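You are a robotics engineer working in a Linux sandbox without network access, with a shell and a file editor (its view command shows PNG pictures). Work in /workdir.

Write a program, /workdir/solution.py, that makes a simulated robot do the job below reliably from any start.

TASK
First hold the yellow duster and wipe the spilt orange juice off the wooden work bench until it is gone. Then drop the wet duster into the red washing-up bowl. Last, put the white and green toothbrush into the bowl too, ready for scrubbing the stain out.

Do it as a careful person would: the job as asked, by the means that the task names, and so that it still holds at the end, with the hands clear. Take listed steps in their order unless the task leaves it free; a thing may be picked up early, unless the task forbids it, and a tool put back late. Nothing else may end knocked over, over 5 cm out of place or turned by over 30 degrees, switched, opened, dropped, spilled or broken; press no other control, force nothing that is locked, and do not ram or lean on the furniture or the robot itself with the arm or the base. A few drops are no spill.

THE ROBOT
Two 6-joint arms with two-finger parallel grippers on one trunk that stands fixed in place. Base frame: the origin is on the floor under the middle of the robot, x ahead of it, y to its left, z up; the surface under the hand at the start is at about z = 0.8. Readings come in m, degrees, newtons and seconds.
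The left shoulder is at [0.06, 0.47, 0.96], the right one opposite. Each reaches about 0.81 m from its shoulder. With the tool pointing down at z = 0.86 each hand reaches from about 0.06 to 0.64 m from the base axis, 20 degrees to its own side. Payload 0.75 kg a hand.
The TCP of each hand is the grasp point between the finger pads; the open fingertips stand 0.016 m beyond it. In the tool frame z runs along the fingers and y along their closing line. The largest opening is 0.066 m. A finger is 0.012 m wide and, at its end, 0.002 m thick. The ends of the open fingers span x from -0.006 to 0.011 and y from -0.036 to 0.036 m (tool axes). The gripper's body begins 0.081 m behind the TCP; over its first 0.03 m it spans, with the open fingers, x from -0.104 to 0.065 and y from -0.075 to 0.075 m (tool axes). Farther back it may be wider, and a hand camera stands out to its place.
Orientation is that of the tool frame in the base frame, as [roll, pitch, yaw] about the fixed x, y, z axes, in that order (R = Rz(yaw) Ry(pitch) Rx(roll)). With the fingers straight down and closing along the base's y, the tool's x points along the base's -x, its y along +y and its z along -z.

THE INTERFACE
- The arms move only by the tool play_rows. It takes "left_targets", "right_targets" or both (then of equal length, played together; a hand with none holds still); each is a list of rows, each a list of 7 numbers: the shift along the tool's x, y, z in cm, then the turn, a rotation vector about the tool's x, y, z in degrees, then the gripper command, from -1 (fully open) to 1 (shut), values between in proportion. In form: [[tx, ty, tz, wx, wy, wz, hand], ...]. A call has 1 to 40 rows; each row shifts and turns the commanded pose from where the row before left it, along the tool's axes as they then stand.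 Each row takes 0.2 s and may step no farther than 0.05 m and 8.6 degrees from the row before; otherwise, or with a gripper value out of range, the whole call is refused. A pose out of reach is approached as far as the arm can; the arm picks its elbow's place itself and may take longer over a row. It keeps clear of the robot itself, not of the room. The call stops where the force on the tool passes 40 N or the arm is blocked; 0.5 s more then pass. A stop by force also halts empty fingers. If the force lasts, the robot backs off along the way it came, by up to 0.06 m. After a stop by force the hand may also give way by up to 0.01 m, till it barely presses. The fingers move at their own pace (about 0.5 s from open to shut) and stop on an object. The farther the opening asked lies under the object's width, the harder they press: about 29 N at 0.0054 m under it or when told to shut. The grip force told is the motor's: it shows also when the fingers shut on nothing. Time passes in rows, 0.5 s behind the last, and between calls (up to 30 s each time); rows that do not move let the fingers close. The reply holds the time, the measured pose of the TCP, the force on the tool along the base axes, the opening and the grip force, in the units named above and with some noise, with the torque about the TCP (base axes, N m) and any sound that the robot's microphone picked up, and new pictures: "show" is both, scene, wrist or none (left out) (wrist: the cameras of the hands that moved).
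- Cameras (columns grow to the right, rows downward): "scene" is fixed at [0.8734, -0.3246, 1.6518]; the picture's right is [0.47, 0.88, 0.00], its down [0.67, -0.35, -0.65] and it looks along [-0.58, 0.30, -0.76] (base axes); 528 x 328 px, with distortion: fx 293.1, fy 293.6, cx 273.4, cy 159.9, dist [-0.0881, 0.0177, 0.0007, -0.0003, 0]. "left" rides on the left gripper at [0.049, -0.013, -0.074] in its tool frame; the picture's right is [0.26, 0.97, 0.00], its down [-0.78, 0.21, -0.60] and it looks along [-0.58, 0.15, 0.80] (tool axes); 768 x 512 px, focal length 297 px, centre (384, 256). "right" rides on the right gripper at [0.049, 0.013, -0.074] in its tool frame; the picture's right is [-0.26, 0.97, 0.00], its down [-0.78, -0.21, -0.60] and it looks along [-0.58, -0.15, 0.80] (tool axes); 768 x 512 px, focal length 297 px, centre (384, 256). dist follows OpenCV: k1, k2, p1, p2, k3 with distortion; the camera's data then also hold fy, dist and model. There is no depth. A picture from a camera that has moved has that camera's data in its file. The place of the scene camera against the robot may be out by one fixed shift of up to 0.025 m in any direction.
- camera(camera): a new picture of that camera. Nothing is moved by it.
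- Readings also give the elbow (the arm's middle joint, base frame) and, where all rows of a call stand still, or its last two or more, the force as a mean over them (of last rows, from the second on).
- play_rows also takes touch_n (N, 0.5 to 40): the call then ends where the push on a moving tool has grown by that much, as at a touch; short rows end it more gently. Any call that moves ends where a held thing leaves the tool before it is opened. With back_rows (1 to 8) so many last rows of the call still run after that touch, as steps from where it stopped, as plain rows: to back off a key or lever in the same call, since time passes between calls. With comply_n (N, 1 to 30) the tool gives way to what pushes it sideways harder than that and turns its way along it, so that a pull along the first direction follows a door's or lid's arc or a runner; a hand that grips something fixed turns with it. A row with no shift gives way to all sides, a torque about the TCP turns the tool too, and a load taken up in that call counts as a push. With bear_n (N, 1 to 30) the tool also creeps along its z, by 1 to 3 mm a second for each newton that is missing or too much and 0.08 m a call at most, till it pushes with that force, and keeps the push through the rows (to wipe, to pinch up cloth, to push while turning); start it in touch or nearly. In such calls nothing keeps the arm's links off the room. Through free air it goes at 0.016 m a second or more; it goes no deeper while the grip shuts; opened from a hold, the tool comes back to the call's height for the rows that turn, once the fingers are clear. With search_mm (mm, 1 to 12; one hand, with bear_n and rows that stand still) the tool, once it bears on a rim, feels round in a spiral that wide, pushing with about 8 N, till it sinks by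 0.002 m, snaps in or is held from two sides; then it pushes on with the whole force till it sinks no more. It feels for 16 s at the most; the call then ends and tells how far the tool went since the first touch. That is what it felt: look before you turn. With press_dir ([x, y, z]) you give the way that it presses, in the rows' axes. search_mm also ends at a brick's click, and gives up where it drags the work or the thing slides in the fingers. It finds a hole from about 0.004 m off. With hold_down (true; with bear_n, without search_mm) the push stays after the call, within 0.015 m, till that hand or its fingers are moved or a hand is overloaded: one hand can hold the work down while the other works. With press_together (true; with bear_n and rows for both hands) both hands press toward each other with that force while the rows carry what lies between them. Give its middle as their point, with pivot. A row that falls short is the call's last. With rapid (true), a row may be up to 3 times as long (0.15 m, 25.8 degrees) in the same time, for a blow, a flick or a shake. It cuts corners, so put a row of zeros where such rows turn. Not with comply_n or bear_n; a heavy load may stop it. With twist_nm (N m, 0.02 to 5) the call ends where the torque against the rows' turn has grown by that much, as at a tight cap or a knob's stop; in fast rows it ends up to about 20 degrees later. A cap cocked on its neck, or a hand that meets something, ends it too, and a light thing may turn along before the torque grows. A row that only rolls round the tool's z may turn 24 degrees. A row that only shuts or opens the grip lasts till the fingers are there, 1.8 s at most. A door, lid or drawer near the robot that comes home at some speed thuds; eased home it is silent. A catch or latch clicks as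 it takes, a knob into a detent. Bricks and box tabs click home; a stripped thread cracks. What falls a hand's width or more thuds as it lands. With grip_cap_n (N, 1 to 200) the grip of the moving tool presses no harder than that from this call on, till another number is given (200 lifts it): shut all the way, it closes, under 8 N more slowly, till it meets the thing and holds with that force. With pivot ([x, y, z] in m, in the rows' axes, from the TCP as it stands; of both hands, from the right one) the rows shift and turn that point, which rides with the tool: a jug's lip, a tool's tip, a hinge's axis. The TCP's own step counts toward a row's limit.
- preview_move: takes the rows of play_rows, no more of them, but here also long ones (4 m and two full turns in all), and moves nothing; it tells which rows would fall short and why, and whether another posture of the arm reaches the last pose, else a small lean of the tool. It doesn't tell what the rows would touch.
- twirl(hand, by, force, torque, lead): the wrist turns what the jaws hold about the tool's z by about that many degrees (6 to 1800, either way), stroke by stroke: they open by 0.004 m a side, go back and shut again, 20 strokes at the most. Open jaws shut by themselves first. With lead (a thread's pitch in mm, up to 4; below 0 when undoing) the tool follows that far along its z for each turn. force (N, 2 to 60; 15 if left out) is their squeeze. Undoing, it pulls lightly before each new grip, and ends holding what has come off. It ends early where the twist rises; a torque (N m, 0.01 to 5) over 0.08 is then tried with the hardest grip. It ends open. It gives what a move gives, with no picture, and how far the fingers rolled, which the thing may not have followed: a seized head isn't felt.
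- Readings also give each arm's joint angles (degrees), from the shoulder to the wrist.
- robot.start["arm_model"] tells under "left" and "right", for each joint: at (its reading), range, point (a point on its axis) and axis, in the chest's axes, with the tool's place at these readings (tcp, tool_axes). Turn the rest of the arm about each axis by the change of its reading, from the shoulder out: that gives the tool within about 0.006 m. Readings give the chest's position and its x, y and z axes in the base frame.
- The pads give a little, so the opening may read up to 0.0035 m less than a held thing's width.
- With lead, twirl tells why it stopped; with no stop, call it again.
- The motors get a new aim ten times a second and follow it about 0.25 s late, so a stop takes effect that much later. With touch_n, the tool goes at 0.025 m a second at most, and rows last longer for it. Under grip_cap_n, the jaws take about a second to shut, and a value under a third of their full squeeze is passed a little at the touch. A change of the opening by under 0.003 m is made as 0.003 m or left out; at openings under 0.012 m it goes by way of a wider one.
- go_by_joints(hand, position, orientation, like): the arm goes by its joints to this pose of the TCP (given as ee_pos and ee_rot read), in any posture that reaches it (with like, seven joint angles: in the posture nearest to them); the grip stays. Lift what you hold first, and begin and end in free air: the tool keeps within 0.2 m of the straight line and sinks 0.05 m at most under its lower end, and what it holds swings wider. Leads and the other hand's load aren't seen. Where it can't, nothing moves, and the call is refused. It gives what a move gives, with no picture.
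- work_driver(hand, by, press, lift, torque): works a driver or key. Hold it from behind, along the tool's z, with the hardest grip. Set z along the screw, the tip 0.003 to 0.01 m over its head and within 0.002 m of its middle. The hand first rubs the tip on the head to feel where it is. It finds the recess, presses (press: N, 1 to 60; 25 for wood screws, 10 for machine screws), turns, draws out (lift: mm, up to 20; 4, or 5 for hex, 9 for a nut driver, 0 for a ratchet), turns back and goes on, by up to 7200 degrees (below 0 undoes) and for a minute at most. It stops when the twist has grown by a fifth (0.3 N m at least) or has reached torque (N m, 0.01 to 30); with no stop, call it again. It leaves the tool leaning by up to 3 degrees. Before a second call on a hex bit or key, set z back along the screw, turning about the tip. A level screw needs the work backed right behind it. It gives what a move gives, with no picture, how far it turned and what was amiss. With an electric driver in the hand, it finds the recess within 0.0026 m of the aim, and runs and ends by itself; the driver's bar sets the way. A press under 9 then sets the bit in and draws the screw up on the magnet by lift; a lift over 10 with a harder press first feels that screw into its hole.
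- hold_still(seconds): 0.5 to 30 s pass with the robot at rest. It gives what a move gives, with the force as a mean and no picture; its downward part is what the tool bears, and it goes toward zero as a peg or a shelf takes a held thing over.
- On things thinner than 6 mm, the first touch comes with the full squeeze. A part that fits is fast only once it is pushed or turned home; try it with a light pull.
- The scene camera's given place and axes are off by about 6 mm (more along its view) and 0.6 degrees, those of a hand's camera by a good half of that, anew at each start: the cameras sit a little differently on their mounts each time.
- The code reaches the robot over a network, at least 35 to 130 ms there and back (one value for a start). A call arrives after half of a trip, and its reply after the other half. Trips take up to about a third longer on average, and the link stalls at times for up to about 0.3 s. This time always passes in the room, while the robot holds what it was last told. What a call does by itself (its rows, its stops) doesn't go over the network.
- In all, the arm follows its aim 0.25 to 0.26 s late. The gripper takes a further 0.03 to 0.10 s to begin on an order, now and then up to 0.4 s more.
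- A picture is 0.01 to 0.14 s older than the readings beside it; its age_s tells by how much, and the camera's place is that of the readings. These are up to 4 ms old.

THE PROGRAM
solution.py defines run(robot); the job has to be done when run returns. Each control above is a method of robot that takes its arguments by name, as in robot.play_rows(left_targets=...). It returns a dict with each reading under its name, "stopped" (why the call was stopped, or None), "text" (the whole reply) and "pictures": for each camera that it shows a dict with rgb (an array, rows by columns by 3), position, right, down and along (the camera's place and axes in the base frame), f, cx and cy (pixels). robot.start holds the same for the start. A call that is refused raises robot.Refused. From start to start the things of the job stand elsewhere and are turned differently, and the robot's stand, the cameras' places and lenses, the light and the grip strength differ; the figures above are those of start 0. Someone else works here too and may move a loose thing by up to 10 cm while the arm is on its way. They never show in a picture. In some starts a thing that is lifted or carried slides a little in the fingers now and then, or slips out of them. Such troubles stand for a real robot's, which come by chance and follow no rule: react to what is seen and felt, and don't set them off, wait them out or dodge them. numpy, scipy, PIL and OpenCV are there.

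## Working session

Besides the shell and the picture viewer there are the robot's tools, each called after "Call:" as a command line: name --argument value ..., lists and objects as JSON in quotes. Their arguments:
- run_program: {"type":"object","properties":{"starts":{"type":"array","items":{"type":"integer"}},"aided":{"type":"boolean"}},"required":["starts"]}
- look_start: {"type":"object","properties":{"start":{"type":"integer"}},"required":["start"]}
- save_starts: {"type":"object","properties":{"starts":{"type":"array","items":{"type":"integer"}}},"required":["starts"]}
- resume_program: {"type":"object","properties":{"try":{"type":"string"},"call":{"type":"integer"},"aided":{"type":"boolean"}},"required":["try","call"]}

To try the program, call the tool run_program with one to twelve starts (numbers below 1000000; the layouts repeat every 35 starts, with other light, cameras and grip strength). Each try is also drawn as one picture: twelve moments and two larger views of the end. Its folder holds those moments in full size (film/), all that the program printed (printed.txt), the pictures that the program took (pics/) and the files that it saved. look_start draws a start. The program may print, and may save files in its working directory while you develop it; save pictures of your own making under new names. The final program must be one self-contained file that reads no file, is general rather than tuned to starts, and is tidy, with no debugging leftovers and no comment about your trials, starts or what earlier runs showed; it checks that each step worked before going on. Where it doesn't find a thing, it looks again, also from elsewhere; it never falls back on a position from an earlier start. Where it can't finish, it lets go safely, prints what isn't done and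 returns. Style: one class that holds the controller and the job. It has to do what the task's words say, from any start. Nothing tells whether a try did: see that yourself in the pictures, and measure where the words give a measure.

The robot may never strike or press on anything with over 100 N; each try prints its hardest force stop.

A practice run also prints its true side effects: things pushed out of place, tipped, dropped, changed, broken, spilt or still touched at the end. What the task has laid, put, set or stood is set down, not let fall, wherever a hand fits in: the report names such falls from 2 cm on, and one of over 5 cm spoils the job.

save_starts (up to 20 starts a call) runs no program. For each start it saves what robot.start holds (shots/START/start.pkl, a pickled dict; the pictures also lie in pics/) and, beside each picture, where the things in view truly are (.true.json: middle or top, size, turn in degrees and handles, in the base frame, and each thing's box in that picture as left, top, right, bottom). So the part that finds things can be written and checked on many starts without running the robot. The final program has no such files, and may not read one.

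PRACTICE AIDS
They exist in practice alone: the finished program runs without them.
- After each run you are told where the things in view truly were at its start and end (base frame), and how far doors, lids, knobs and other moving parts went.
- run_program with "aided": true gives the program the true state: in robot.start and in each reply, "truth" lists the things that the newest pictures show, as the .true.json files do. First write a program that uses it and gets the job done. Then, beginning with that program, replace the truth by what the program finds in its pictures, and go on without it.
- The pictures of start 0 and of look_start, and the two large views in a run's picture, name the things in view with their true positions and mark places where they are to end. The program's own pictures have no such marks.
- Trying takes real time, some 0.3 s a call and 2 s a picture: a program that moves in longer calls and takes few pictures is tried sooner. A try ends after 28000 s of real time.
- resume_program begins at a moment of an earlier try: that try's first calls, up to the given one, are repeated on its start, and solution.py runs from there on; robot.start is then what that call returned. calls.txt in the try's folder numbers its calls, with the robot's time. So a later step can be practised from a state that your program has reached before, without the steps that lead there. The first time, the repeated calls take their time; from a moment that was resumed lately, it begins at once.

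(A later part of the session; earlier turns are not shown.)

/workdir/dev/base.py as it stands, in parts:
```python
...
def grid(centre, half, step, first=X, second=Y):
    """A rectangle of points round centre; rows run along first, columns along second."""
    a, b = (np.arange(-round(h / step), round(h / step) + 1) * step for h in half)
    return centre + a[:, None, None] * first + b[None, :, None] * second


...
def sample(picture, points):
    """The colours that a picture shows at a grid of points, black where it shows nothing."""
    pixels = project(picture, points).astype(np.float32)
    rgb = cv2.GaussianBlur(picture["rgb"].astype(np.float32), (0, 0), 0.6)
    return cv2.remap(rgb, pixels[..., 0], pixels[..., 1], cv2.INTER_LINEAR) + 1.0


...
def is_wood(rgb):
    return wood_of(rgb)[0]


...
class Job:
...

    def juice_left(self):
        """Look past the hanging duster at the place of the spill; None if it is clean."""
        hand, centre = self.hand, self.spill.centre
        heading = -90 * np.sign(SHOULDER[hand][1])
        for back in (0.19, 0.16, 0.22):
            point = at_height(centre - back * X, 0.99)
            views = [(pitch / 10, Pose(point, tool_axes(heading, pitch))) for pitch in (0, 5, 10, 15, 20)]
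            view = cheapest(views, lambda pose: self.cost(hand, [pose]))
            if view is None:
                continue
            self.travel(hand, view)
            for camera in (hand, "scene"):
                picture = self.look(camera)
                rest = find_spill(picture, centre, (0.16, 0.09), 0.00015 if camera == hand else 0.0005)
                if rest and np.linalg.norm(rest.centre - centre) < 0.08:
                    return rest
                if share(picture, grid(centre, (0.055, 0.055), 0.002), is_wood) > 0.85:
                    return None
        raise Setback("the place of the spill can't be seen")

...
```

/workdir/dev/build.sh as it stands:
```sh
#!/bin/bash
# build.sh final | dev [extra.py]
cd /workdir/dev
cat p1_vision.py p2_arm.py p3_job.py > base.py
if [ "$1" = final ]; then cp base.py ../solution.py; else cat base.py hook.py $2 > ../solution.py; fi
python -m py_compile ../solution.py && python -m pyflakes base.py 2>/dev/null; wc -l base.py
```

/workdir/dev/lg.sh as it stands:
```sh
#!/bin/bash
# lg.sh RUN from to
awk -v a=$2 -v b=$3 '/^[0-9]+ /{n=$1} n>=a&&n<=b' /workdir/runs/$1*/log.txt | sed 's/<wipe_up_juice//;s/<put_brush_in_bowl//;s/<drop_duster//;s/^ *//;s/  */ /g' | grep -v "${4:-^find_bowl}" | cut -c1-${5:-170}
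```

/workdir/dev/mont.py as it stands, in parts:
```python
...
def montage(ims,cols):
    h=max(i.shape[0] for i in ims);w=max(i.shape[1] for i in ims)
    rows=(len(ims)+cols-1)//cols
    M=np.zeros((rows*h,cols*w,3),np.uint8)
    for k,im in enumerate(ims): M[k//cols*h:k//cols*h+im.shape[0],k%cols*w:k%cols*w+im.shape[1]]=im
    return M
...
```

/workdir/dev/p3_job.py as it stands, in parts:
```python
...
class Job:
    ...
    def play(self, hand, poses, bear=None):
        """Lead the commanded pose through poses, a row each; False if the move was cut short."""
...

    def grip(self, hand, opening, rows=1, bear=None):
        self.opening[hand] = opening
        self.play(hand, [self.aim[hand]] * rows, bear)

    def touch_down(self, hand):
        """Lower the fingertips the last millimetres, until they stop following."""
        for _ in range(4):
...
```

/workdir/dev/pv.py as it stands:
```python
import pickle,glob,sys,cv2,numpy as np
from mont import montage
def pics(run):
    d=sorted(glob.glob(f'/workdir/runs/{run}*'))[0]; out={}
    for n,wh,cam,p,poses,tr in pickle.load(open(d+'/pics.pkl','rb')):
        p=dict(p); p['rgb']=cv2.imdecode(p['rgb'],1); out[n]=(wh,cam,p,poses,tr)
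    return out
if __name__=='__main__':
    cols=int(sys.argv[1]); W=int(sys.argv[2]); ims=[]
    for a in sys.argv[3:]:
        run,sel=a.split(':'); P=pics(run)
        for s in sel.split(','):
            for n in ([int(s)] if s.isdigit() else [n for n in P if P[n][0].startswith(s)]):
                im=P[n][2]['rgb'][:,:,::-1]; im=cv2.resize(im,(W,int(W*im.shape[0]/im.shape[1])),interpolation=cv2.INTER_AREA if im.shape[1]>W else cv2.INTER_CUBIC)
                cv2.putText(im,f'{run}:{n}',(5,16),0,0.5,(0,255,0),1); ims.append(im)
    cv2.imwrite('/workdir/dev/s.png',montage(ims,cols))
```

Call:
run_program --starts '[1094,1088,1104,1091,1089,1110,1098,1095]'

```text
start 1094: the program ran to its end; ended at 161 s after 113 calls; force stops 0; side effects: none; picture: runs/022_start1094/film.png
truly, at the start (base frame, m): yellow duster middle [0.391, -0.093, 0.814], its own corners [[0.494, -0.061, 0.802], [0.468, -0.13, 0.81], [0.276, -0.159, 0.788], [0.376, 0.003, 0.801]], 32% lying open; washing up bowl middle [0.52, 0.17, 0.875], turned -90.0 degrees; old toothbrush middle [0.649, -0.175, 0.808], turned -3.0 degrees; clothes peg middle [0.37, 0.41, 0.805], turned -111.0 degrees; clothes peg middle [0.44, 0.406, 0.805], turned -103.0 degrees
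truly, at the end (base frame, m): yellow duster middle [0.521, 0.135, 0.823], its own corners [[0.598, 0.189, 0.824], [0.523, 0.119, 0.805], [0.479, 0.106, 0.805], [0.466, 0.187, 0.805]], 23% lying open; washing up bowl middle [0.521, 0.17, 0.875], turned -90.0 degrees; old toothbrush middle [0.547, 0.19, 0.851], turned 126.0 degrees; clothes peg middle [0.37, 0.41, 0.805], turned -111.0 degrees
truly, parts that move: left bench drawer slides from 0 (shut) to 320 (open) mm: 0 at the start, 0 to 0 on the way, 0 at the end; middle bench drawer slides from 0 (shut) to 320 (open) mm: 0 at the start, 0 to 0 on the way, 0 at the end
[56 t85.9] Done: wipe up the juice
[65 t100.3] Done: drop the duster into the bowl
[108 t154.3] Done: put the toothbrush into the bowl

start 1088: the program ran to its end; ended at 173 s after 114 calls; force stops 0; side effects: none; picture: runs/022_start1088/film.png
truly, at the start (base frame, m): yellow duster middle [0.391, -0.093, 0.814], its own corners [[0.494, -0.061, 0.802], [0.468, -0.13, 0.81], [0.276, -0.159, 0.788], [0.376, 0.003, 0.801]], 32% lying open; washing up bowl middle [0.548, 0.175, 0.875], turned -179.0 degrees; old toothbrush middle [0.699, -0.198, 0.808], turned -1.0 degrees
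truly, at the end (base frame, m): yellow duster middle [0.533, 0.124, 0.824], its own corners [[0.597, 0.143, 0.806], [0.576, 0.104, 0.805], [0.507, 0.126, 0.805], [0.516, 0.197, 0.808]], 23% lying open; washing up bowl middle [0.548, 0.175, 0.875], turned -179.0 degrees; old toothbrush middle [0.542, 0.176, 0.851], turned -179.0 degrees; clothes peg middle [0.37, 0.41, 0.805], turned -111.0 degrees; clothes peg middle [0.44, 0.406, 0.805], turned -103.0 degrees; clothes peg middle [0.51, 0.402, 0.805], turned -75.0 degrees
truly, parts that move: left bench drawer slides from 0 (shut) to 320 (open) mm: 0 at the start, 0 to 0 on the way, 0 at the end; middle bench drawer slides from 0 (shut) to 320 (open) mm: 0 at the start, 0 to 0 on the way, 0 at the end
[56 t93.5] Done: wipe up the juice
[65 t106.9] Done: drop the duster into the bowl
[109 t166.7] Done: put the toothbrush into the bowl

start 1104: the program ran to its end; ended at 179 s after 118 calls; force stops 0; side effects: none; picture: runs/022_start1104/film.png
truly, at the start (base frame, m): yellow duster middle [0.291, -0.043, 0.814], its own corners [[0.394, -0.011, 0.802], [0.368, -0.08, 0.81], [0.176, -0.109, 0.788], [0.276, 0.053, 0.801]], 32% lying open; washing up bowl middle [0.42, 0.22, 0.875], turned -90.0 degrees; old toothbrush middle [0.602, -0.064, 0.808], turned -94.0 degrees; clothes peg middle [0.27, 0.46, 0.805], turned -111.0 degrees
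truly, at the end (base frame, m): yellow duster middle [0.399, 0.198, 0.822], its own corners [[0.461, 0.218, 0.819], [0.435, 0.162, 0.825], [0.342, 0.167, 0.805], [0.355, 0.27, 0.808]], 18% lying open; washing up bowl middle [0.42, 0.22, 0.875], turned -90.0 degrees; old toothbrush middle [0.399, 0.248, 0.851], turned -141.0 degrees
truly, parts that move: left bench drawer slides from 0 (shut) to 320 (open) mm: 0 at the start, 0 to 0 on the way, 0 at the end; middle bench drawer slides from 0 (shut) to 320 (open) mm: 0 at the start, 0 to 0 on the way, 0 at the end
[56 t97.8] Done: wipe up the juice
[65 t112.3] Done: drop the duster into the bowl
[113 t170.8] Done: put the toothbrush into the bowl

start 1091: the program ran to its end; ended at 196 s after 138 calls; force stops 0; side effects: none; picture: runs/022_start1091/film.png
truly, at the start (base frame, m): yellow duster middle [0.341, -0.093, 0.814], its own corners [[0.444, -0.061, 0.802], [0.418, -0.13, 0.81], [0.226, -0.159, 0.788], [0.326, 0.003, 0.801]], 32% lying open; washing up bowl middle [0.476, 0.184, 0.875], turned 1.0 degrees; old toothbrush middle [0.677, -0.163, 0.808], turned -83.0 degrees; clothes peg middle [0.32, 0.41, 0.805], turned -111.0 degrees
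truly, at the end (base frame, m): yellow duster middle [0.472, 0.153, 0.824], its own corners [[0.462, 0.218, 0.807], [0.461, 0.168, 0.805], [0.435, 0.064, 0.807], [0.455, 0.193, 0.81]], 24% lying open; washing up bowl middle [0.476, 0.184, 0.875], turned 1.0 degrees; old toothbrush middle [0.466, 0.198, 0.851], turned 40.0 degrees; clothes peg middle [0.32, 0.41, 0.805], turned -111.0 degrees; clothes peg middle [0.39, 0.406, 0.805], turned -103.0 degrees; clothes peg middle [0.46, 0.402, 0.805], turned -75.0 degrees
truly, parts that move: middle bench drawer slides from 0 (shut) to 320 (open) mm: 0 at the start, 0 to 0 on the way, 0 at the end; left bench drawer slides from 0 (shut) to 320 (open) mm: 0 at the start, 0 to 0 on the way, 0 at the end
[54 t88.3] Done: wipe up the juice
[63 t102.3] Done: drop the duster into the bowl
[133 t188.5] Done: put the toothbrush into the bowl

start 1089: the program ran to its end; ended at 172 s after 110 calls; force stops 0; side effects: none; picture: runs/022_start1089/film.png
truly, at the start (base frame, m): yellow duster middle [0.291, -0.143, 0.814], its own corners [[0.394, -0.111, 0.802], [0.368, -0.18, 0.81], [0.176, -0.209, 0.788], [0.276, -0.047, 0.801]], 32% lying open; washing up bowl middle [0.42, 0.12, 0.875], turned -90.0 degrees; old toothbrush middle [0.676, -0.226, 0.808], turned -137.0 degrees; clothes peg middle [0.27, 0.36, 0.805], turned -111.0 degrees
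truly, at the end (base frame, m): yellow duster middle [0.441, 0.149, 0.822], its own corners [[0.497, 0.109, 0.829], [0.454, 0.098, 0.81], [0.406, 0.056, 0.805], [0.406, 0.226, 0.814]], 22% lying open; washing up bowl middle [0.42, 0.12, 0.875], turned -90.0 degrees; old toothbrush middle [0.453, 0.11, 0.851], turned -64.0 degrees
truly, parts that move: left bench drawer slides from 0 (shut) to 320 (open) mm: 0 at the start, 0 to 0 on the way, 0 at the end; middle bench drawer slides from 0 (shut) to 320 (open) mm: 0 at the start, 0 to 0 on the way, 0 at the end
[54 t96.7] Done: wipe up the juice
[63 t113.0] Done: drop the duster into the bowl
[105 t164.4] Done: put the toothbrush into the bowl

start 1110: the program ran to its end; ended at 155 s after 102 calls; force stops 0; side effects: none; picture: runs/022_start1110/film.png
truly, at the start (base frame, m): yellow duster middle [0.291, 0.507, 0.814], its own corners [[0.394, 0.539, 0.802], [0.368, 0.47, 0.81], [0.176, 0.441, 0.788], [0.276, 0.603, 0.801]], 32% lying open; washing up bowl middle [0.42, 0.77, 0.875], turned -90.0 degrees; old toothbrush middle [0.634, 0.498, 0.808], turned -75.0 degrees
truly, at the end (base frame, m): yellow duster middle [0.409, 0.779, 0.823], its own corners [[0.422, 0.807, 0.807], [0.389, 0.763, 0.806], [0.328, 0.7, 0.807], [0.417, 0.83, 0.805]], 23% lying open; washing up bowl middle [0.42, 0.77, 0.875], turned -90.0 degrees; old toothbrush middle [0.418, 0.761, 0.852], turned 56.0 degrees
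truly, parts that move: left bench drawer slides from 0 (shut) to 320 (open) mm: 0 at the start, 0 to 0 on the way, 0 at the end; middle bench drawer slides from 0 (shut) to 320 (open) mm: 0 at the start, 0 to 0 on the way, 0 at the end
[54 t89.7] Done: wipe up the juice
[63 t107.2] Done: drop the duster into the bowl
[97 t148.7] Done: put the toothbrush into the bowl

start 1098: the program ran to its end; ended at 179 s after 119 calls; force stops 1, the hardest at 40 N; side effects: none; picture: runs/022_start1098/film.png
truly, at the start (base frame, m): yellow duster middle [0.291, -0.043, 0.814], its own corners [[0.394, -0.011, 0.802], [0.368, -0.08, 0.81], [0.176, -0.109, 0.788], [0.276, 0.053, 0.801]], 32% lying open; washing up bowl middle [0.42, 0.22, 0.875], turned -90.0 degrees; old toothbrush middle [0.66, -0.145, 0.808], turned -1.0 degrees; clothes peg middle [0.27, 0.46, 0.805], turned -111.0 degrees
truly, at the end (base frame, m): yellow duster middle [0.427, 0.18, 0.821], its own corners [[0.441, 0.13, 0.805], [0.358, 0.121, 0.805], [0.425, 0.247, 0.805], [0.485, 0.163, 0.811]], 29% lying open; washing up bowl middle [0.42, 0.22, 0.875], turned -90.0 degrees; old toothbrush middle [0.425, 0.198, 0.851], turned 51.0 degrees
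truly, parts that move: left bench drawer slides from 0 (shut) to 320 (open) mm: 0 at the start, 0 to 0 on the way, 0 at the end; middle bench drawer slides from 0 (shut) to 320 (open) mm: 0 at the start, 0 to 0 on the way, 0 at the end
[56 t95.0] Done: wipe up the juice
[65 t110.8] Done: drop the duster into the bowl
[114 t171.6] Done: put the toothbrush into the bowl

start 1095: the program ran to its end; ended at 166 s after 114 calls; force stops 0; side effects: none; picture: runs/022_start1095/film.png
truly, at the start (base frame, m): yellow duster middle [0.341, -0.143, 0.814], its own corners [[0.444, -0.111, 0.802], [0.418, -0.18, 0.81], [0.226, -0.209, 0.788], [0.326, -0.047, 0.801]], 32% lying open; washing up bowl middle [0.47, 0.12, 0.875], turned -90.0 degrees; old toothbrush middle [0.679, -0.233, 0.808], turned 169.0 degrees; clothes peg middle [0.32, 0.36, 0.805], turned -111.0 degrees; clothes peg middle [0.39, 0.356, 0.805], turned -103.0 degrees
truly, at the end (base frame, m): yellow duster middle [0.464, 0.152, 0.825], its own corners [[0.493, 0.115, 0.809], [0.514, 0.076, 0.826], [0.424, 0.094, 0.805], [0.396, 0.219, 0.806]], 20% lying open; washing up bowl middle [0.47, 0.12, 0.875], turned -90.0 degrees; old toothbrush middle [0.48, 0.15, 0.853], turned -67.0 degrees
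truly, parts that move: left bench drawer slides from 0 (shut) to 320 (open) mm: 0 at the start, 0 to 0 on the way, 0 at the end; middle bench drawer slides from 0 (shut) to 320 (open) mm: 0 at the start, 0 to 0 on the way, 0 at the end
[56 t87.2] Done: wipe up the juice
[65 t100.9] Done: drop the duster into the bowl
[109 t159.5] Done: put the toothbrush into the bowl
```

```bash
cd /workdir/dev; ls ../runs | tail -9; python pv.py 4 480 022_start1094:devspill 022_start1088:devspill 022_start1104:devspill 022_start1091:devspill 022_start1089:devspill 022_start1110:devspill 022_start1098:devspill 022_start1095:devspill; grep -h "STOP" ../runs/022_start1098/log.txt | cut -c1-400
```

```text
021_start1069
022_start1088
022_start1089
022_start1091
022_start1094
022_start1095
022_start1098
022_start1104
022_start1110
81 grip<grip<pick R2 t125.7 [639,-152,818] F[3,4,0] w21.3 q[34,53,58,-27,38,54] STOP=stopped in row 1 (right hand): the force on the tool passed its limit at 40 N (the readings are from after the stop); the commanded pose is now the measured one []
```

View /workdir/dev/s.png

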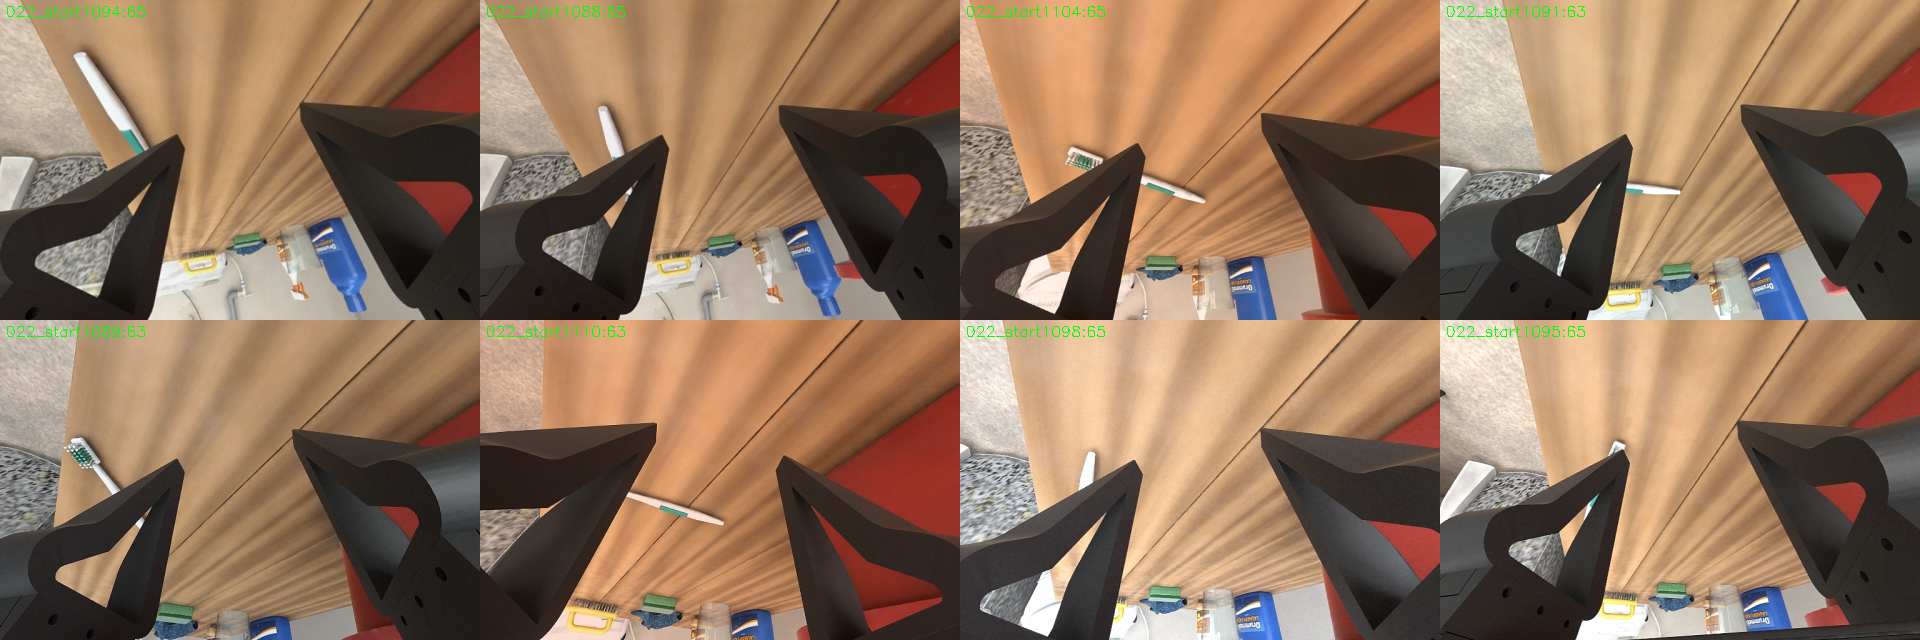

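```bash
cd /workdir/dev; cat > t13.py <<'EOF'
import sys,glob,re
from base import *
from pv import pics
from mont import montage
ims=[]
for d in sorted(glob.glob(f'/workdir/runs/{sys.argv[1]}*')):
    run=d.split('/')[-1]; P=pics(run)
    m=re.findall(r'find_spill -> Patch\(\[\s*(\S+)\s+(\S+?)\s*\],(\d+)cm2',open(d+'/log.txt').read())
    c=np.array([float(m[1][0]),float(m[1][1]),0.8])
    pre=[n for n in P if P[n][0].startswith('view<sightings<survey')]
    post=[n for n in P if P[n][0].startswith('devspill')]
    row=[]
    for n in (pre[0],post[0]):
        pts=grid(c,(0.1,0.1),0.001); rgb=sample(P[n][2],pts)
        o=cv2.GaussianBlur(np.log(rgb+8)@[0.3,0.85,-1.15],(0,0),2)
        w=is_wood(rgb); e=np.zeros_like(o)
        for k in range(o.shape[1]):
            if w[:,k].sum()>30: e[w[:,k],k]=o[w[:,k],k]-np.percentile(o[w[:,k],k],30)
        g=np.clip(60+e*1500,0,255).astype(np.uint8); g[~w]=0
        im=cv2.resize(cv2.cvtColor(g,cv2.COLOR_GRAY2BGR)[::-1,::-1],(240,240)); cv2.putText(im,run[-4:],(3,14),0,0.5,(0,255,0),1); ims.append(im)
cv2.imwrite('s.png',montage(ims,8))
EOF
python t13.py 022; ./lg.sh 022_start1098 72 88
```

```text
72 glide<pick<take_brush R2 t118.3 [607,-154,839] F[-19,-12,2] w44.1 q[35,46,68,-27,38,56]
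73 retrace<pick<take_brush right
trace_brush -> (Brush([ 0.669 -0.151 0.806],-2),0.203)
share -> 0.2
share -> 1
74 glide<settle<pick R1 t119.2 [616,-151,845] F[-22,-14,1] w44.1 q[35,47,66,-27,39,56]
75 glide<nudge<pick R3 t120.4 [635,-150,829] F[-23,-15,2] w44.1 q[34,52,59,-25,40,53]
76 touch_down<pick<take_brush R5b t122.0 [636,-150,818] F[-12,-7,5] w44.1 q[34,53,59,-26,39,54]
77 touch_down<pick<take_brush R5b t123.6 [637,-150,818] F[-15,-8,10] w44.1 q[34,53,59,-27,38,54]
78 glide<nudge<touch_down R1 t124.5 [638,-149,818] F[-16,-10,10] w44.4 q[34,53,59,-27,38,54]
79 retrace<pick<take_brush right
trace_brush -> (Brush([ 0.681 -0.153 0.806],-2),0.209)
share -> 0
share -> 0
80 devpre<grip<pick right
81 grip<grip<pick R2 t125.7 [639,-152,818] F[3,4,0] w21.3 q[34,53,58,-27,38,54] STOP=stopped in row 1 (right hand): the force on the tool passed its limit at 40 N (the re
82 devpost<grip<pick right
83 glide<back_off<take_brush R4 t127.2 [582,-158,885] F[20,12,-4] w10.9 q[37,37,75,-29,40,58]
cheapest -> None
cheapest -> (Pose([ 0.377 -0.057 1.024],z[ 0.35 0.89 -0.28],h15),Pose([ 0.434 -0.022 1.027],z[-0.06 -0.78 -0.62],h-165))
84 travel<hand_over R22 t132.7 [355,-119,1041] F[13,8,-3] w10.9 q[38,-5,129,114,32,-49]
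85 travel<hand_over L23 t137.9 [436,59,1088] F[-16,12,-6] w66.1 q[33,22,69,48,67,-149]
86 glide<offer_brush<hand_over R1 t138.7 [354,-120,1041] F[10,5,-3] w10.9 q[38,-5,129,115,32,-50]
87 offer_brush<hand_over left
88 glide<offer_brush<hand_over R3 t140.0 [374,-61,1029] F[-9,-11,1] w10.9 q[44,5,119,125,29,-58]
```

View /workdir/dev/s.png

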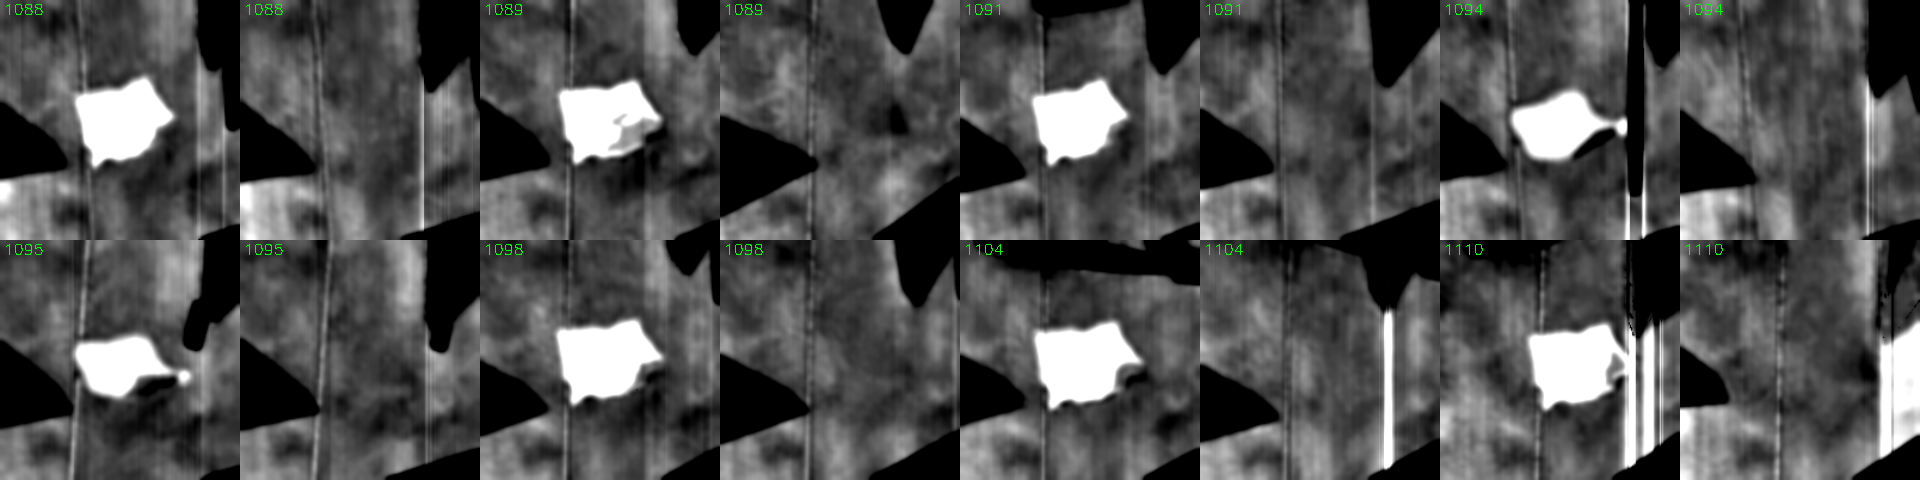

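```bash
cd /workdir/dev; cat > t14.py <<'EOF'
import sys,glob,re
from base import *
from pv import pics
from mont import montage
ims=[]
for run in sys.argv[1:]:
    d=glob.glob(f'/workdir/runs/{run}*')[0]; P=pics(run)
    m=re.findall(r'find_spill -> Patch\(\[\s*(\S+)\s+(\S+?)\s*\],(\d+)cm2',open(d+'/log.txt').read())
    c=np.array([float(m[1][0]),float(m[1][1]),0.8])
    pre=[n for n in P if P[n][0].startswith('view<sightings<survey')]
    mid=[n for n in P if P[n][0].startswith('juice_left')]
    post=[n for n in P if P[n][0].startswith('devspill')]
    later=[n for n in P if n>post[0] and P[n][0].startswith('view<sightings')]
    for n in (pre[0],mid[0],post[0],later[0]):
        pts=grid(c,(0.09,0.09),0.0004); rgb=sample(P[n][2],pts)
        w=is_wood(rgb); mu=np.median(rgb[w],axis=0)
        im=np.clip(mu*0.9+(rgb-mu)*2.5,0,255).astype(np.uint8)[::-1,::-1,::-1].copy()
        cv2.putText(im,f'{run[-4:]}:{n}',(3,14),0,0.5,(0,255,0),1); ims.append(im)
cv2.imwrite('s.png',montage(ims,4))
EOF
python t14.py 022_start1089 022_start1110
```

```text
(no output)
```

View /workdir/dev/s.png

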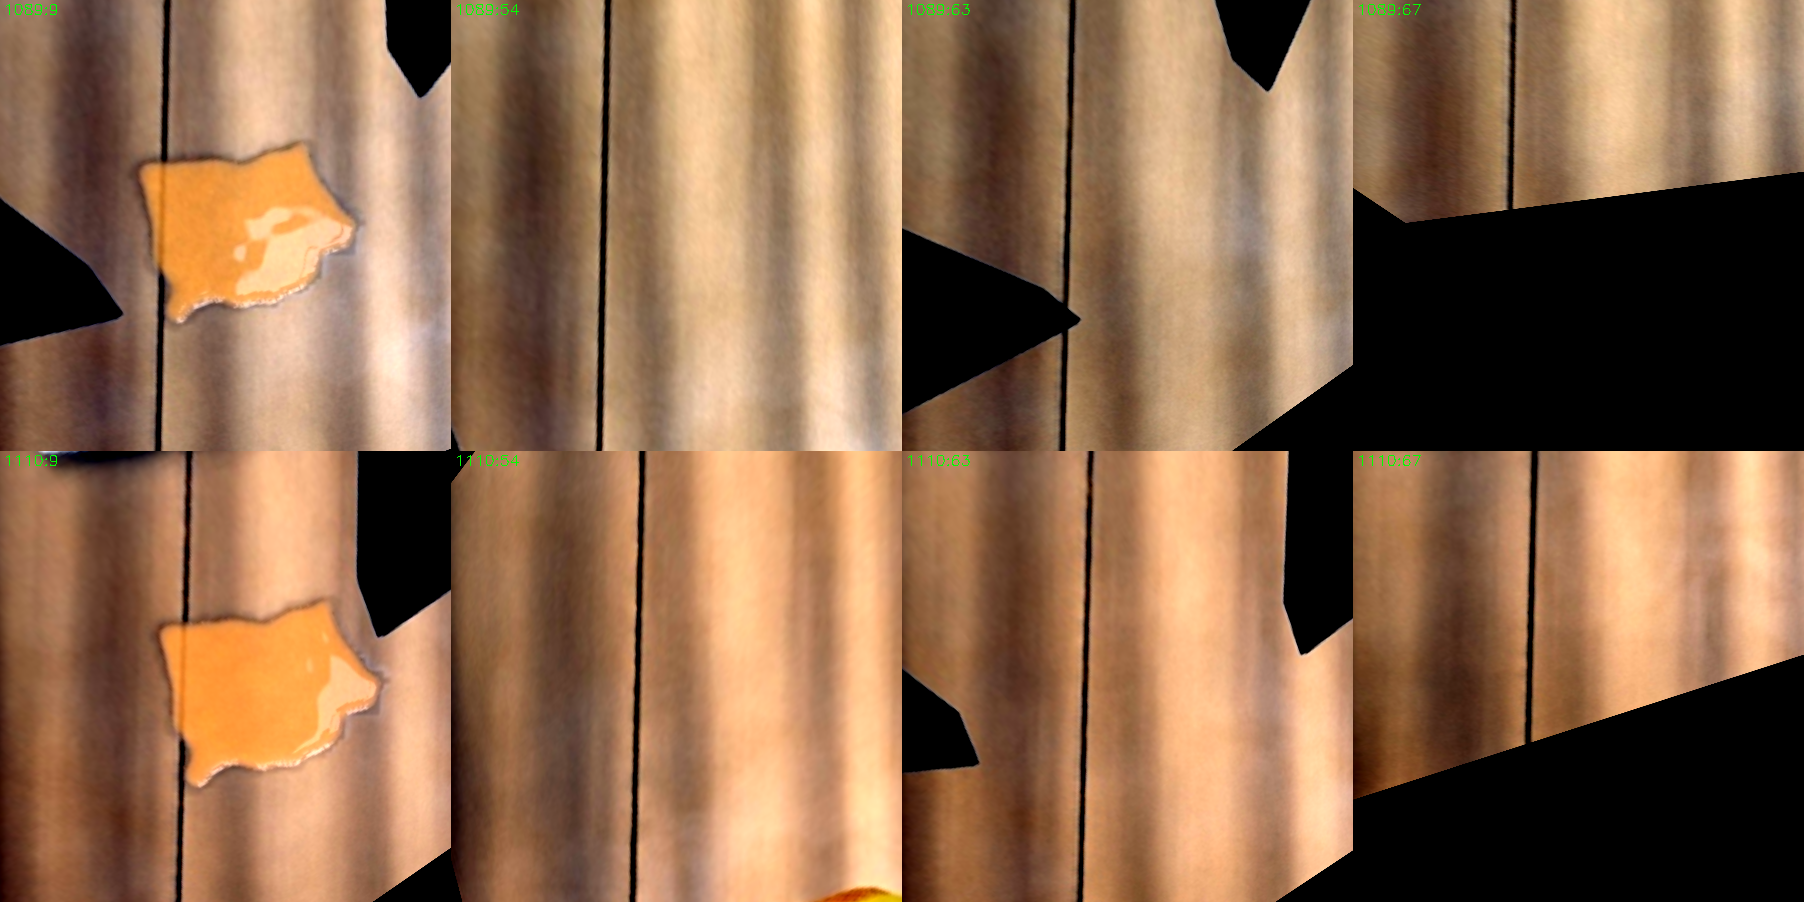

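```bash
cd /workdir/dev; python - <<'EOF'
s=open('p3_job.py').read()
old='''    def grip(self, hand, opening, rows=1, bear=None):
        self.opening[hand] = opening
        self.play(hand, [self.aim[hand]] * rows, bear)
'''
new='''    def grip(self, hand, opening, rows=1, bear=None):
        """Set the opening; a stop by force halts the fingers, so they are then told once more."""
        self.opening[hand] = opening
        if not self.play(hand, [self.aim[hand]] * rows, bear):
            self.play(hand, [self.aim[hand]] * rows, bear)
'''
assert old in s
open('p3_job.py','w').write(s.replace(old,new))
EOF
./build.sh final; cd ..; awk 'length>115{print FILENAME": "FNR": "length}' solution.py; python -m pyflakes solution.py; grep -n "open(\|pickle\|truth\|start[0-9]\|print(" solution.py; grep -n "#" solution.py | cut -c1-150; cd dev; python mock.py 9 25
```

```text
1217 base.py
1196:                print(f"Setback: {setback}")
1206:            print(f"Done: {steps.pop(0)[1]}")
1213:            print(f"NOT done: {name}")
14:# The things of the job (m). Outlines are half length, half width and corner radius.
22:# The robot (m, degrees). PAD, SIGHT and a held thing's points are in the tool frame.
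29:EASY = 2.0      # the cost up to which a pose counts as well within reach and clear of the bowl
38:# ---------------------------------------------------------------- geometry
77:# ------------------------------------------------------------------ vision
202:        gap = misfit(pose)      # an arm may hide a part of the bowl, but nothing makes it larger
388:# -------------------------------------------------------------------- arms
501:# ----------------------------------------------------------------- the job
517:        self.hand = None                        # the hand that works on the bench
519:        self.grasp = {}                         # how a hand holds the toothbrush
523:    # readings
549:    # moves
627:    # planning
676:    # finding things
775:        # Glare on the juice hides a part of it, and another part from another side.
790:    # the duster
956:    # the toothbrush
998:        if abs(grasp.skew) < 10 and abs(grasp.roll) <= 10:      # else a finger hides most of it
1160:    # the whole
9 0.026lay hh0.029 0.072 0.105 2.6 0.041 
25 0.027wipe hh9.000 0.106 0.126 1.4 0.027 
python3.13: No module named pyflakes
```

```bash
cd /workdir; python - <<'EOF'
import ast,builtins
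src=open('solution.py').read(); t=ast.parse(src)
defs=[n.name for n in ast.walk(t) if isinstance(n,(ast.FunctionDef,ast.ClassDef))]
tops=[x.id for n in t.body if isinstance(n,ast.Assign) for tg in n.targets for x in ast.walk(tg) if isinstance(x,ast.Name)]
imps=[(a.asname or a.name) for n in t.body if isinstance(n,(ast.Import,ast.ImportFrom)) for a in n.names]
used={n.id for n in ast.walk(t) if isinstance(n,ast.Name) and isinstance(n.ctx,ast.Load)}|{n.attr for n in ast.walk(t) if isinstance(n,ast.Attribute)}
print('unused',[d for d in defs+tops+imps if d not in used])
stored={n.id for n in ast.walk(t) if isinstance(n,ast.Name) and not isinstance(n.ctx,ast.Load)}|{a.arg for a in ast.walk(t) if isinstance(a,ast.arg)}|{h.name for h in ast.walk(t) if isinstance(h,ast.ExceptHandler)}
print('undefined',{n.id for n in ast.walk(t) if isinstance(n,ast.Name)}-stored-set(defs)-set(imps)-set(dir(builtins)))
EOF
md5sum solution.py
```

```text
unused ['__init__']
undefined set()
165591373d76b37c379f62ba3246cd59  solution.py
```

Call:
run_program --starts '[1121,1122,1125,1128,1131,1135,1140,1142,1147,1150,1152,1154]'

```text
start 1121: the program ran to its end; ended at 178 s after 120 calls; force stops 0; side effects: none; picture: runs/023_start1121/film.png
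truly, at the start (base frame, m): yellow duster middle [0.291, -0.093, 0.814], its own corners [[0.394, -0.061, 0.802], [0.368, -0.13, 0.81], [0.176, -0.159, 0.788], [0.276, 0.003, 0.801]], 32% lying open; washing up bowl middle [0.368, 0.185, 0.875], turned 3.0 degrees; old toothbrush middle [0.649, -0.194, 0.808], turned 167.0 degrees
truly, at the end (base frame, m): yellow duster middle [0.392, 0.215, 0.821], its own corners [[0.455, 0.192, 0.805], [0.36, 0.212, 0.806], [0.355, 0.167, 0.805], [0.367, 0.288, 0.81]], 24% lying open; washing up bowl middle [0.368, 0.185, 0.875], turned 3.0 degrees; old toothbrush middle [0.377, 0.19, 0.851], turned -6.0 degrees
truly, parts that move: left bench drawer slides from 0 (shut) to 320 (open) mm: 0 at the start, 0 to 0 on the way, 0 at the end; middle bench drawer slides from 0 (shut) to 320 (open) mm: 0 at the start, 0 to 0 on the way, 0 at the end
Done: wipe up the juice
Done: drop the duster into the bowl
Setback: the toothbrush is no longer where it was seen
Done: put the toothbrush into the bowl

start 1122: the program ran to its end; ended at 223 s after 146 calls; force stops 0; side effects: none; picture: runs/023_start1122/film.png
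truly, at the start (base frame, m): yellow duster middle [0.291, -0.093, 0.814], its own corners [[0.394, -0.061, 0.802], [0.368, -0.13, 0.81], [0.176, -0.159, 0.788], [0.276, 0.003, 0.801]], 32% lying open; washing up bowl middle [0.42, 0.17, 0.875], turned -90.0 degrees; old toothbrush middle [0.624, -0.145, 0.808], turned -96.0 degrees; clothes peg middle [0.27, 0.41, 0.805], turned -111.0 degrees
truly, at the end (base frame, m): yellow duster middle [0.421, 0.187, 0.824], its own corners [[0.466, 0.159, 0.854], [0.439, 0.15, 0.817], [0.371, 0.133, 0.805], [0.378, 0.271, 0.807]], 21% lying open; washing up bowl middle [0.42, 0.17, 0.875], turned -90.0 degrees; old toothbrush middle [0.444, 0.181, 0.851], turned -57.0 degrees
truly, parts that move: left bench drawer slides from 0 (shut) to 320 (open) mm: 0 at the start, 0 to 0 on the way, 0 at the end; middle bench drawer slides from 0 (shut) to 320 (open) mm: 0 at the start, 0 to 0 on the way, 0 at the end
Done: wipe up the juice
Done: drop the duster into the bowl
Setback: the toothbrush is no longer where it was seen
Done: put the toothbrush into the bowl

start 1125: the program ran to its end; ended at 184 s after 115 calls; force stops 0; side effects: none; picture: runs/023_start1125/film.png
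truly, at the start (base frame, m): yellow duster middle [0.341, -0.143, 0.814], its own corners [[0.444, -0.111, 0.802], [0.418, -0.18, 0.81], [0.226, -0.209, 0.788], [0.326, -0.047, 0.801]], 32% lying open; washing up bowl middle [0.572, 0.108, 0.875], turned -179.0 degrees; old toothbrush middle [0.665, -0.256, 0.808], turned -2.0 degrees; clothes peg middle [0.32, 0.36, 0.805], turned -111.0 degrees; clothes peg middle [0.39, 0.356, 0.805], turned -103.0 degrees
truly, at the end (base frame, m): yellow duster middle [0.577, 0.064, 0.824], its own corners [[0.611, 0.004, 0.84], [0.573, 0.068, 0.805], [0.5, -0.001, 0.812], [0.566, 0.188, 0.817]], 27% lying open; washing up bowl middle [0.572, 0.108, 0.875], turned -179.0 degrees; old toothbrush middle [0.58, 0.081, 0.852], turned -179.0 degrees; clothes peg middle [0.39, 0.356, 0.805], turned -103.0 degrees; clothes peg middle [0.46, 0.352, 0.805], turned -75.0 degrees
truly, parts that move: left bench drawer slides from 0 (shut) to 320 (open) mm: 0 at the start, 0 to 0 on the way, 0 at the end; middle bench drawer slides from 0 (shut) to 320 (open) mm: 0 at the start, 0 to 0 on the way, 0 at the end
Done: wipe up the juice
Done: drop the duster into the bowl
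Done: put the toothbrush into the bowl

start 1128: the program ran to its end; ended at 187 s after 108 calls; force stops 0; side effects: none; picture: runs/023_start1128/film.png
truly, at the start (base frame, m): yellow duster middle [0.291, -0.093, 0.814], its own corners [[0.394, -0.061, 0.802], [0.368, -0.13, 0.81], [0.176, -0.159, 0.788], [0.276, 0.003, 0.801]], 32% lying open; washing up bowl middle [0.389, 0.167, 0.875], turned 4.0 degrees; old toothbrush middle [0.679, -0.168, 0.808], turned -118.0 degrees; clothes peg middle [0.34, 0.406, 0.805], turned -103.0 degrees; clothes peg middle [0.27, 0.41, 0.805], turned -111.0 degrees; clothes peg middle [0.41, 0.402, 0.805], turned -75.0 degrees
truly, at the end (base frame, m): yellow duster middle [0.395, 0.147, 0.823], its own corners [[0.428, 0.119, 0.805], [0.362, 0.161, 0.808], [0.36, 0.108, 0.805], [0.367, 0.24, 0.822]], 26% lying open; washing up bowl middle [0.389, 0.167, 0.875], turned 5.0 degrees; old toothbrush middle [0.379, 0.169, 0.851], turned 42.0 degrees
truly, parts that move: left bench drawer slides from 0 (shut) to 320 (open) mm: 0 at the start, 0 to 0 on the way, 0 at the end; middle bench drawer slides from 0 (shut) to 320 (open) mm: 0 at the start, 0 to 0 on the way, 0 at the end
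Done: wipe up the juice
Done: drop the duster into the bowl
Done: put the toothbrush into the bowl

start 1131: the program ran to its end; ended at 206 s after 133 calls; force stops 0; side effects: none; picture: runs/023_start1131/film.png
truly, at the start (base frame, m): yellow duster middle [0.341, -0.143, 0.814], its own corners [[0.444, -0.111, 0.802], [0.418, -0.18, 0.81], [0.226, -0.209, 0.788], [0.326, -0.047, 0.801]], 32% lying open; washing up bowl middle [0.47, 0.12, 0.875], turned -90.0 degrees; old toothbrush middle [0.696, -0.232, 0.808], turned 124.0 degrees; clothes peg middle [0.32, 0.36, 0.805], turned -111.0 degrees; clothes peg middle [0.39, 0.356, 0.805], turned -103.0 degrees
truly, at the end (base frame, m): yellow duster middle [0.459, 0.146, 0.823], its own corners [[0.521, 0.154, 0.805], [0.473, 0.077, 0.806], [0.395, 0.091, 0.805], [0.409, 0.244, 0.805]], 24% lying open; washing up bowl middle [0.47, 0.12, 0.875], turned -90.0 degrees; old toothbrush middle [0.492, 0.125, 0.851], turned -59.0 degrees; clothes peg middle [0.32, 0.36, 0.805], turned -111.0 degrees
truly, parts that move: left bench drawer slides from 0 (shut) to 320 (open) mm: 0 at the start, 0 to 0 on the way, 0 at the end; middle bench drawer slides from 0 (shut) to 320 (open) mm: 0 at the start, 0 to 0 on the way, 0 at the end
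Done: wipe up the juice
Done: drop the duster into the bowl
Done: put the toothbrush into the bowl

start 1135: the program ran to its end; ended at 171 s after 117 calls; force stops 0; side effects: none; picture: runs/023_start1135/film.png
truly, at the start (base frame, m): yellow duster middle [0.291, -0.043, 0.814], its own corners [[0.394, -0.011, 0.802], [0.368, -0.08, 0.81], [0.176, -0.109, 0.788], [0.276, 0.053, 0.801]], 32% lying open; washing up bowl middle [0.436, 0.222, 0.875], turned -5.0 degrees; old toothbrush middle [0.606, -0.082, 0.808], turned 96.0 degrees; clothes peg middle [0.34, 0.456, 0.805], turned -103.0 degrees; clothes peg middle [0.27, 0.46, 0.805], turned -111.0 degrees; clothes peg middle [0.41, 0.452, 0.805], turned -75.0 degrees
truly, at the end (base frame, m): yellow duster middle [0.431, 0.23, 0.824], its own corners [[0.459, 0.176, 0.809], [0.39, 0.25, 0.808], [0.323, 0.219, 0.809], [0.475, 0.316, 0.807]], 24% lying open; washing up bowl middle [0.436, 0.222, 0.875], turned -5.0 degrees; old toothbrush middle [0.434, 0.208, 0.855], turned 142.0 degrees; clothes peg middle [0.27, 0.46, 0.805], turned -111.0 degrees; clothes peg middle [0.34, 0.456, 0.805], turned -103.0 degrees; clothes peg middle [0.41, 0.452, 0.805], turned -75.0 degrees
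truly, parts that move: left bench drawer slides from 0 (shut) to 320 (open) mm: 0 at the start, 0 to 0 on the way, 0 at the end; middle bench drawer slides from 0 (shut) to 320 (open) mm: 0 at the start, 0 to 0 on the way, 0 at the end
Done: wipe up the juice
Done: drop the duster into the bowl
Setback: the toothbrush is no longer where it was seen
Done: put the toothbrush into the bowl

start 1140: the program ran to its end; ended at 147 s after 98 calls; force stops 0; side effects: none; picture: runs/023_start1140/film.png
truly, at the start (base frame, m): yellow duster middle [0.291, -0.193, 0.814], its own corners [[0.394, -0.161, 0.802], [0.368, -0.23, 0.81], [0.176, -0.259, 0.788], [0.276, -0.097, 0.801]], 32% lying open; washing up bowl middle [0.462, 0.06, 0.875], turned 2.0 degrees; old toothbrush middle [0.467, -0.333, 0.808], turned 9.0 degrees; clothes peg middle [0.34, 0.306, 0.805], turned -103.0 degrees; clothes peg middle [0.27, 0.31, 0.805], turned -111.0 degrees; clothes peg middle [0.41, 0.302, 0.805], turned -75.0 degrees
truly, at the end (base frame, m): yellow duster middle [0.448, 0.087, 0.825], its own corners [[0.486, 0.04, 0.805], [0.435, 0.106, 0.819], [0.367, 0.005, 0.805], [0.416, 0.18, 0.822]], 28% lying open; washing up bowl middle [0.462, 0.06, 0.875], turned 2.0 degrees; old toothbrush middle [0.427, 0.058, 0.853], turned 2.0 degrees; clothes peg middle [0.27, 0.31, 0.805], turned -111.0 degrees; clothes peg middle [0.34, 0.306, 0.805], turned -103.0 degrees; clothes peg middle [0.41, 0.302, 0.805], turned -75.0 degrees
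truly, parts that move: left bench drawer slides from 0 (shut) to 320 (open) mm: 0 at the start, 0 to 0 on the way, 0 at the end
Done: wipe up the juice
Done: drop the duster into the bowl
Done: put the toothbrush into the bowl

start 1142: the program ran to its end; ended at 167 s after 104 calls; force stops 0; side effects: none; picture: runs/023_start1142/film.png
truly, at the start (base frame, m): yellow duster middle [0.341, -0.143, 0.814], its own corners [[0.444, -0.111, 0.802], [0.418, -0.18, 0.81], [0.226, -0.209, 0.788], [0.326, -0.047, 0.801]], 32% lying open; washing up bowl middle [0.575, 0.13, 0.875], turned -177.0 degrees; old toothbrush middle [0.703, -0.246, 0.808], turned -127.0 degrees; clothes peg middle [0.32, 0.36, 0.805], turned -111.0 degrees; clothes peg middle [0.39, 0.356, 0.805], turned -103.0 degrees
truly, at the end (base frame, m): washing up bowl middle [0.575, 0.13, 0.875], turned -177.0 degrees; old toothbrush middle [0.568, 0.099, 0.851], turned -15.0 degrees; clothes peg middle [0.32, 0.36, 0.805], turned -111.0 degrees
truly, parts that move: left bench drawer slides from 0 (shut) to 320 (open) mm: 0 at the start, 0 to 0 on the way, 0 at the end; middle bench drawer slides from 0 (shut) to 320 (open) mm: 0 at the start, 0 to 0 on the way, 0 at the end
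Done: wipe up the juice
Done: drop the duster into the bowl
Done: put the toothbrush into the bowl

start 1147: the program ran to its end; ended at 171 s after 110 calls; force stops 0; side effects: none; picture: runs/023_start1147/film.png
truly, at the start (base frame, m): yellow duster middle [0.291, -0.093, 0.814], its own corners [[0.394, -0.061, 0.802], [0.368, -0.13, 0.81], [0.176, -0.159, 0.788], [0.276, 0.003, 0.801]], 32% lying open; washing up bowl middle [0.42, 0.17, 0.875], turned -90.0 degrees; old toothbrush middle [0.593, -0.179, 0.808], turned 1.0 degrees; clothes peg middle [0.27, 0.41, 0.805], turned -111.0 degrees
truly, at the end (base frame, m): yellow duster middle [0.385, 0.148, 0.825], its own corners [[0.454, 0.207, 0.805], [0.406, 0.151, 0.812], [0.367, 0.129, 0.805], [0.354, 0.195, 0.807]], 25% lying open; washing up bowl middle [0.418, 0.192, 0.875], turned -92.0 degrees; old toothbrush middle [0.398, 0.159, 0.852], turned 67.0 degrees
truly, parts that move: left bench drawer slides from 0 (shut) to 320 (open) mm: 0 at the start, 0 to 0 on the way, 0 at the end; middle bench drawer slides from 0 (shut) to 320 (open) mm: 0 at the start, 0 to 0 on the way, 0 at the end
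Done: wipe up the juice
Done: drop the duster into the bowl
Done: put the toothbrush into the bowl

start 1150: the program ran to its end; ended at 164 s after 105 calls; force stops 0; side effects: none; picture: runs/023_start1150/film.png
truly, at the start (base frame, m): yellow duster middle [0.291, -0.093, 0.814], its own corners [[0.394, -0.061, 0.802], [0.368, -0.13, 0.81], [0.176, -0.159, 0.788], [0.276, 0.003, 0.801]], 32% lying open; washing up bowl middle [0.42, 0.17, 0.875], turned -90.0 degrees; old toothbrush middle [0.628, -0.107, 0.808], turned 66.0 degrees; clothes peg middle [0.27, 0.41, 0.805], turned -111.0 degrees
truly, at the end (base frame, m): yellow duster middle [0.435, 0.158, 0.824], its own corners [[0.471, 0.152, 0.805], [0.445, 0.126, 0.815], [0.448, 0.091, 0.813], [0.394, 0.258, 0.819]], 27% lying open; washing up bowl middle [0.42, 0.17, 0.875], turned -90.0 degrees; old toothbrush middle [0.402, 0.175, 0.851], turned 54.0 degrees
truly, parts that move: left bench drawer slides from 0 (shut) to 320 (open) mm: 0 at the start, 0 to 0 on the way, 0 at the end; middle bench drawer slides from 0 (shut) to 320 (open) mm: 0 at the start, 0 to 0 on the way, 0 at the end
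Done: wipe up the juice
Done: drop the duster into the bowl
Done: put the toothbrush into the bowl

start 1152: the program ran to its end; ended at 171 s after 106 calls; force stops 0; side effects: none; picture: runs/023_start1152/film.png
truly, at the start (base frame, m): yellow duster middle [0.341, -0.143, 0.814], its own corners [[0.444, -0.111, 0.802], [0.418, -0.18, 0.81], [0.226, -0.209, 0.788], [0.326, -0.047, 0.801]], 32% lying open; washing up bowl middle [0.511, 0.107, 0.875], turned -179.0 degrees; old toothbrush middle [0.661, -0.231, 0.808], turned -97.0 degrees; clothes peg middle [0.32, 0.36, 0.805], turned -111.0 degrees; clothes peg middle [0.39, 0.356, 0.805], turned -103.0 degrees
truly, at the end (base frame, m): yellow duster middle [0.496, 0.114, 0.823], its own corners [[0.536, 0.062, 0.817], [0.5, 0.114, 0.819], [0.447, 0.069, 0.805], [0.472, 0.195, 0.807]], 24% lying open; washing up bowl middle [0.511, 0.107, 0.875], turned -179.0 degrees; old toothbrush middle [0.497, 0.089, 0.851], turned -5.0 degrees; clothes peg middle [0.32, 0.36, 0.805], turned -111.0 degrees; clothes peg middle [0.39, 0.356, 0.805], turned -103.0 degrees; clothes peg middle [0.46, 0.352, 0.805], turned -75.0 degrees
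truly, parts that move: left bench drawer slides from 0 (shut) to 320 (open) mm: 0 at the start, 0 to 0 on the way, 0 at the end; middle bench drawer slides from 0 (shut) to 320 (open) mm: 0 at the start, 0 to 0 on the way, 0 at the end
Done: wipe up the juice
Done: drop the duster into the bowl
Done: put the toothbrush into the bowl

start 1154: the program ran to its end; ended at 182 s after 119 calls; force stops 0; side effects: none; picture: runs/023_start1154/film.png
truly, at the start (base frame, m): yellow duster middle [0.291, -0.093, 0.814], its own corners [[0.394, -0.061, 0.802], [0.368, -0.13, 0.81], [0.176, -0.159, 0.788], [0.276, 0.003, 0.801]], 32% lying open; washing up bowl middle [0.42, 0.17, 0.875], turned -90.0 degrees; old toothbrush middle [0.668, -0.17, 0.808], turned -6.0 degrees; clothes peg middle [0.34, 0.406, 0.805], turned -103.0 degrees; clothes peg middle [0.27, 0.41, 0.805], turned -111.0 degrees; clothes peg middle [0.41, 0.402, 0.805], turned -75.0 degrees
truly, at the end (base frame, m): washing up bowl middle [0.42, 0.17, 0.875], turned -90.0 degrees; old toothbrush middle [0.437, 0.158, 0.851], turned 118.0 degrees; clothes peg middle [0.27, 0.41, 0.805], turned -111.0 degrees; clothes peg middle [0.34, 0.406, 0.805], turned -103.0 degrees; clothes peg middle [0.41, 0.402, 0.805], turned -75.0 degrees
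truly, parts that move: middle bench drawer slides from 0 (shut) to 320 (open) mm: 0 at the start, 0 to 0 on the way, 0 at the end; left bench drawer slides from 0 (shut) to 320 (open) mm: 0 at the start, 0 to 0 on the way, 0 at the end
Done: wipe up the juice
Done: drop the duster into the bowl
Setback: the toothbrush is no longer where it was seen
Done: put the toothbrush into the bowl
```

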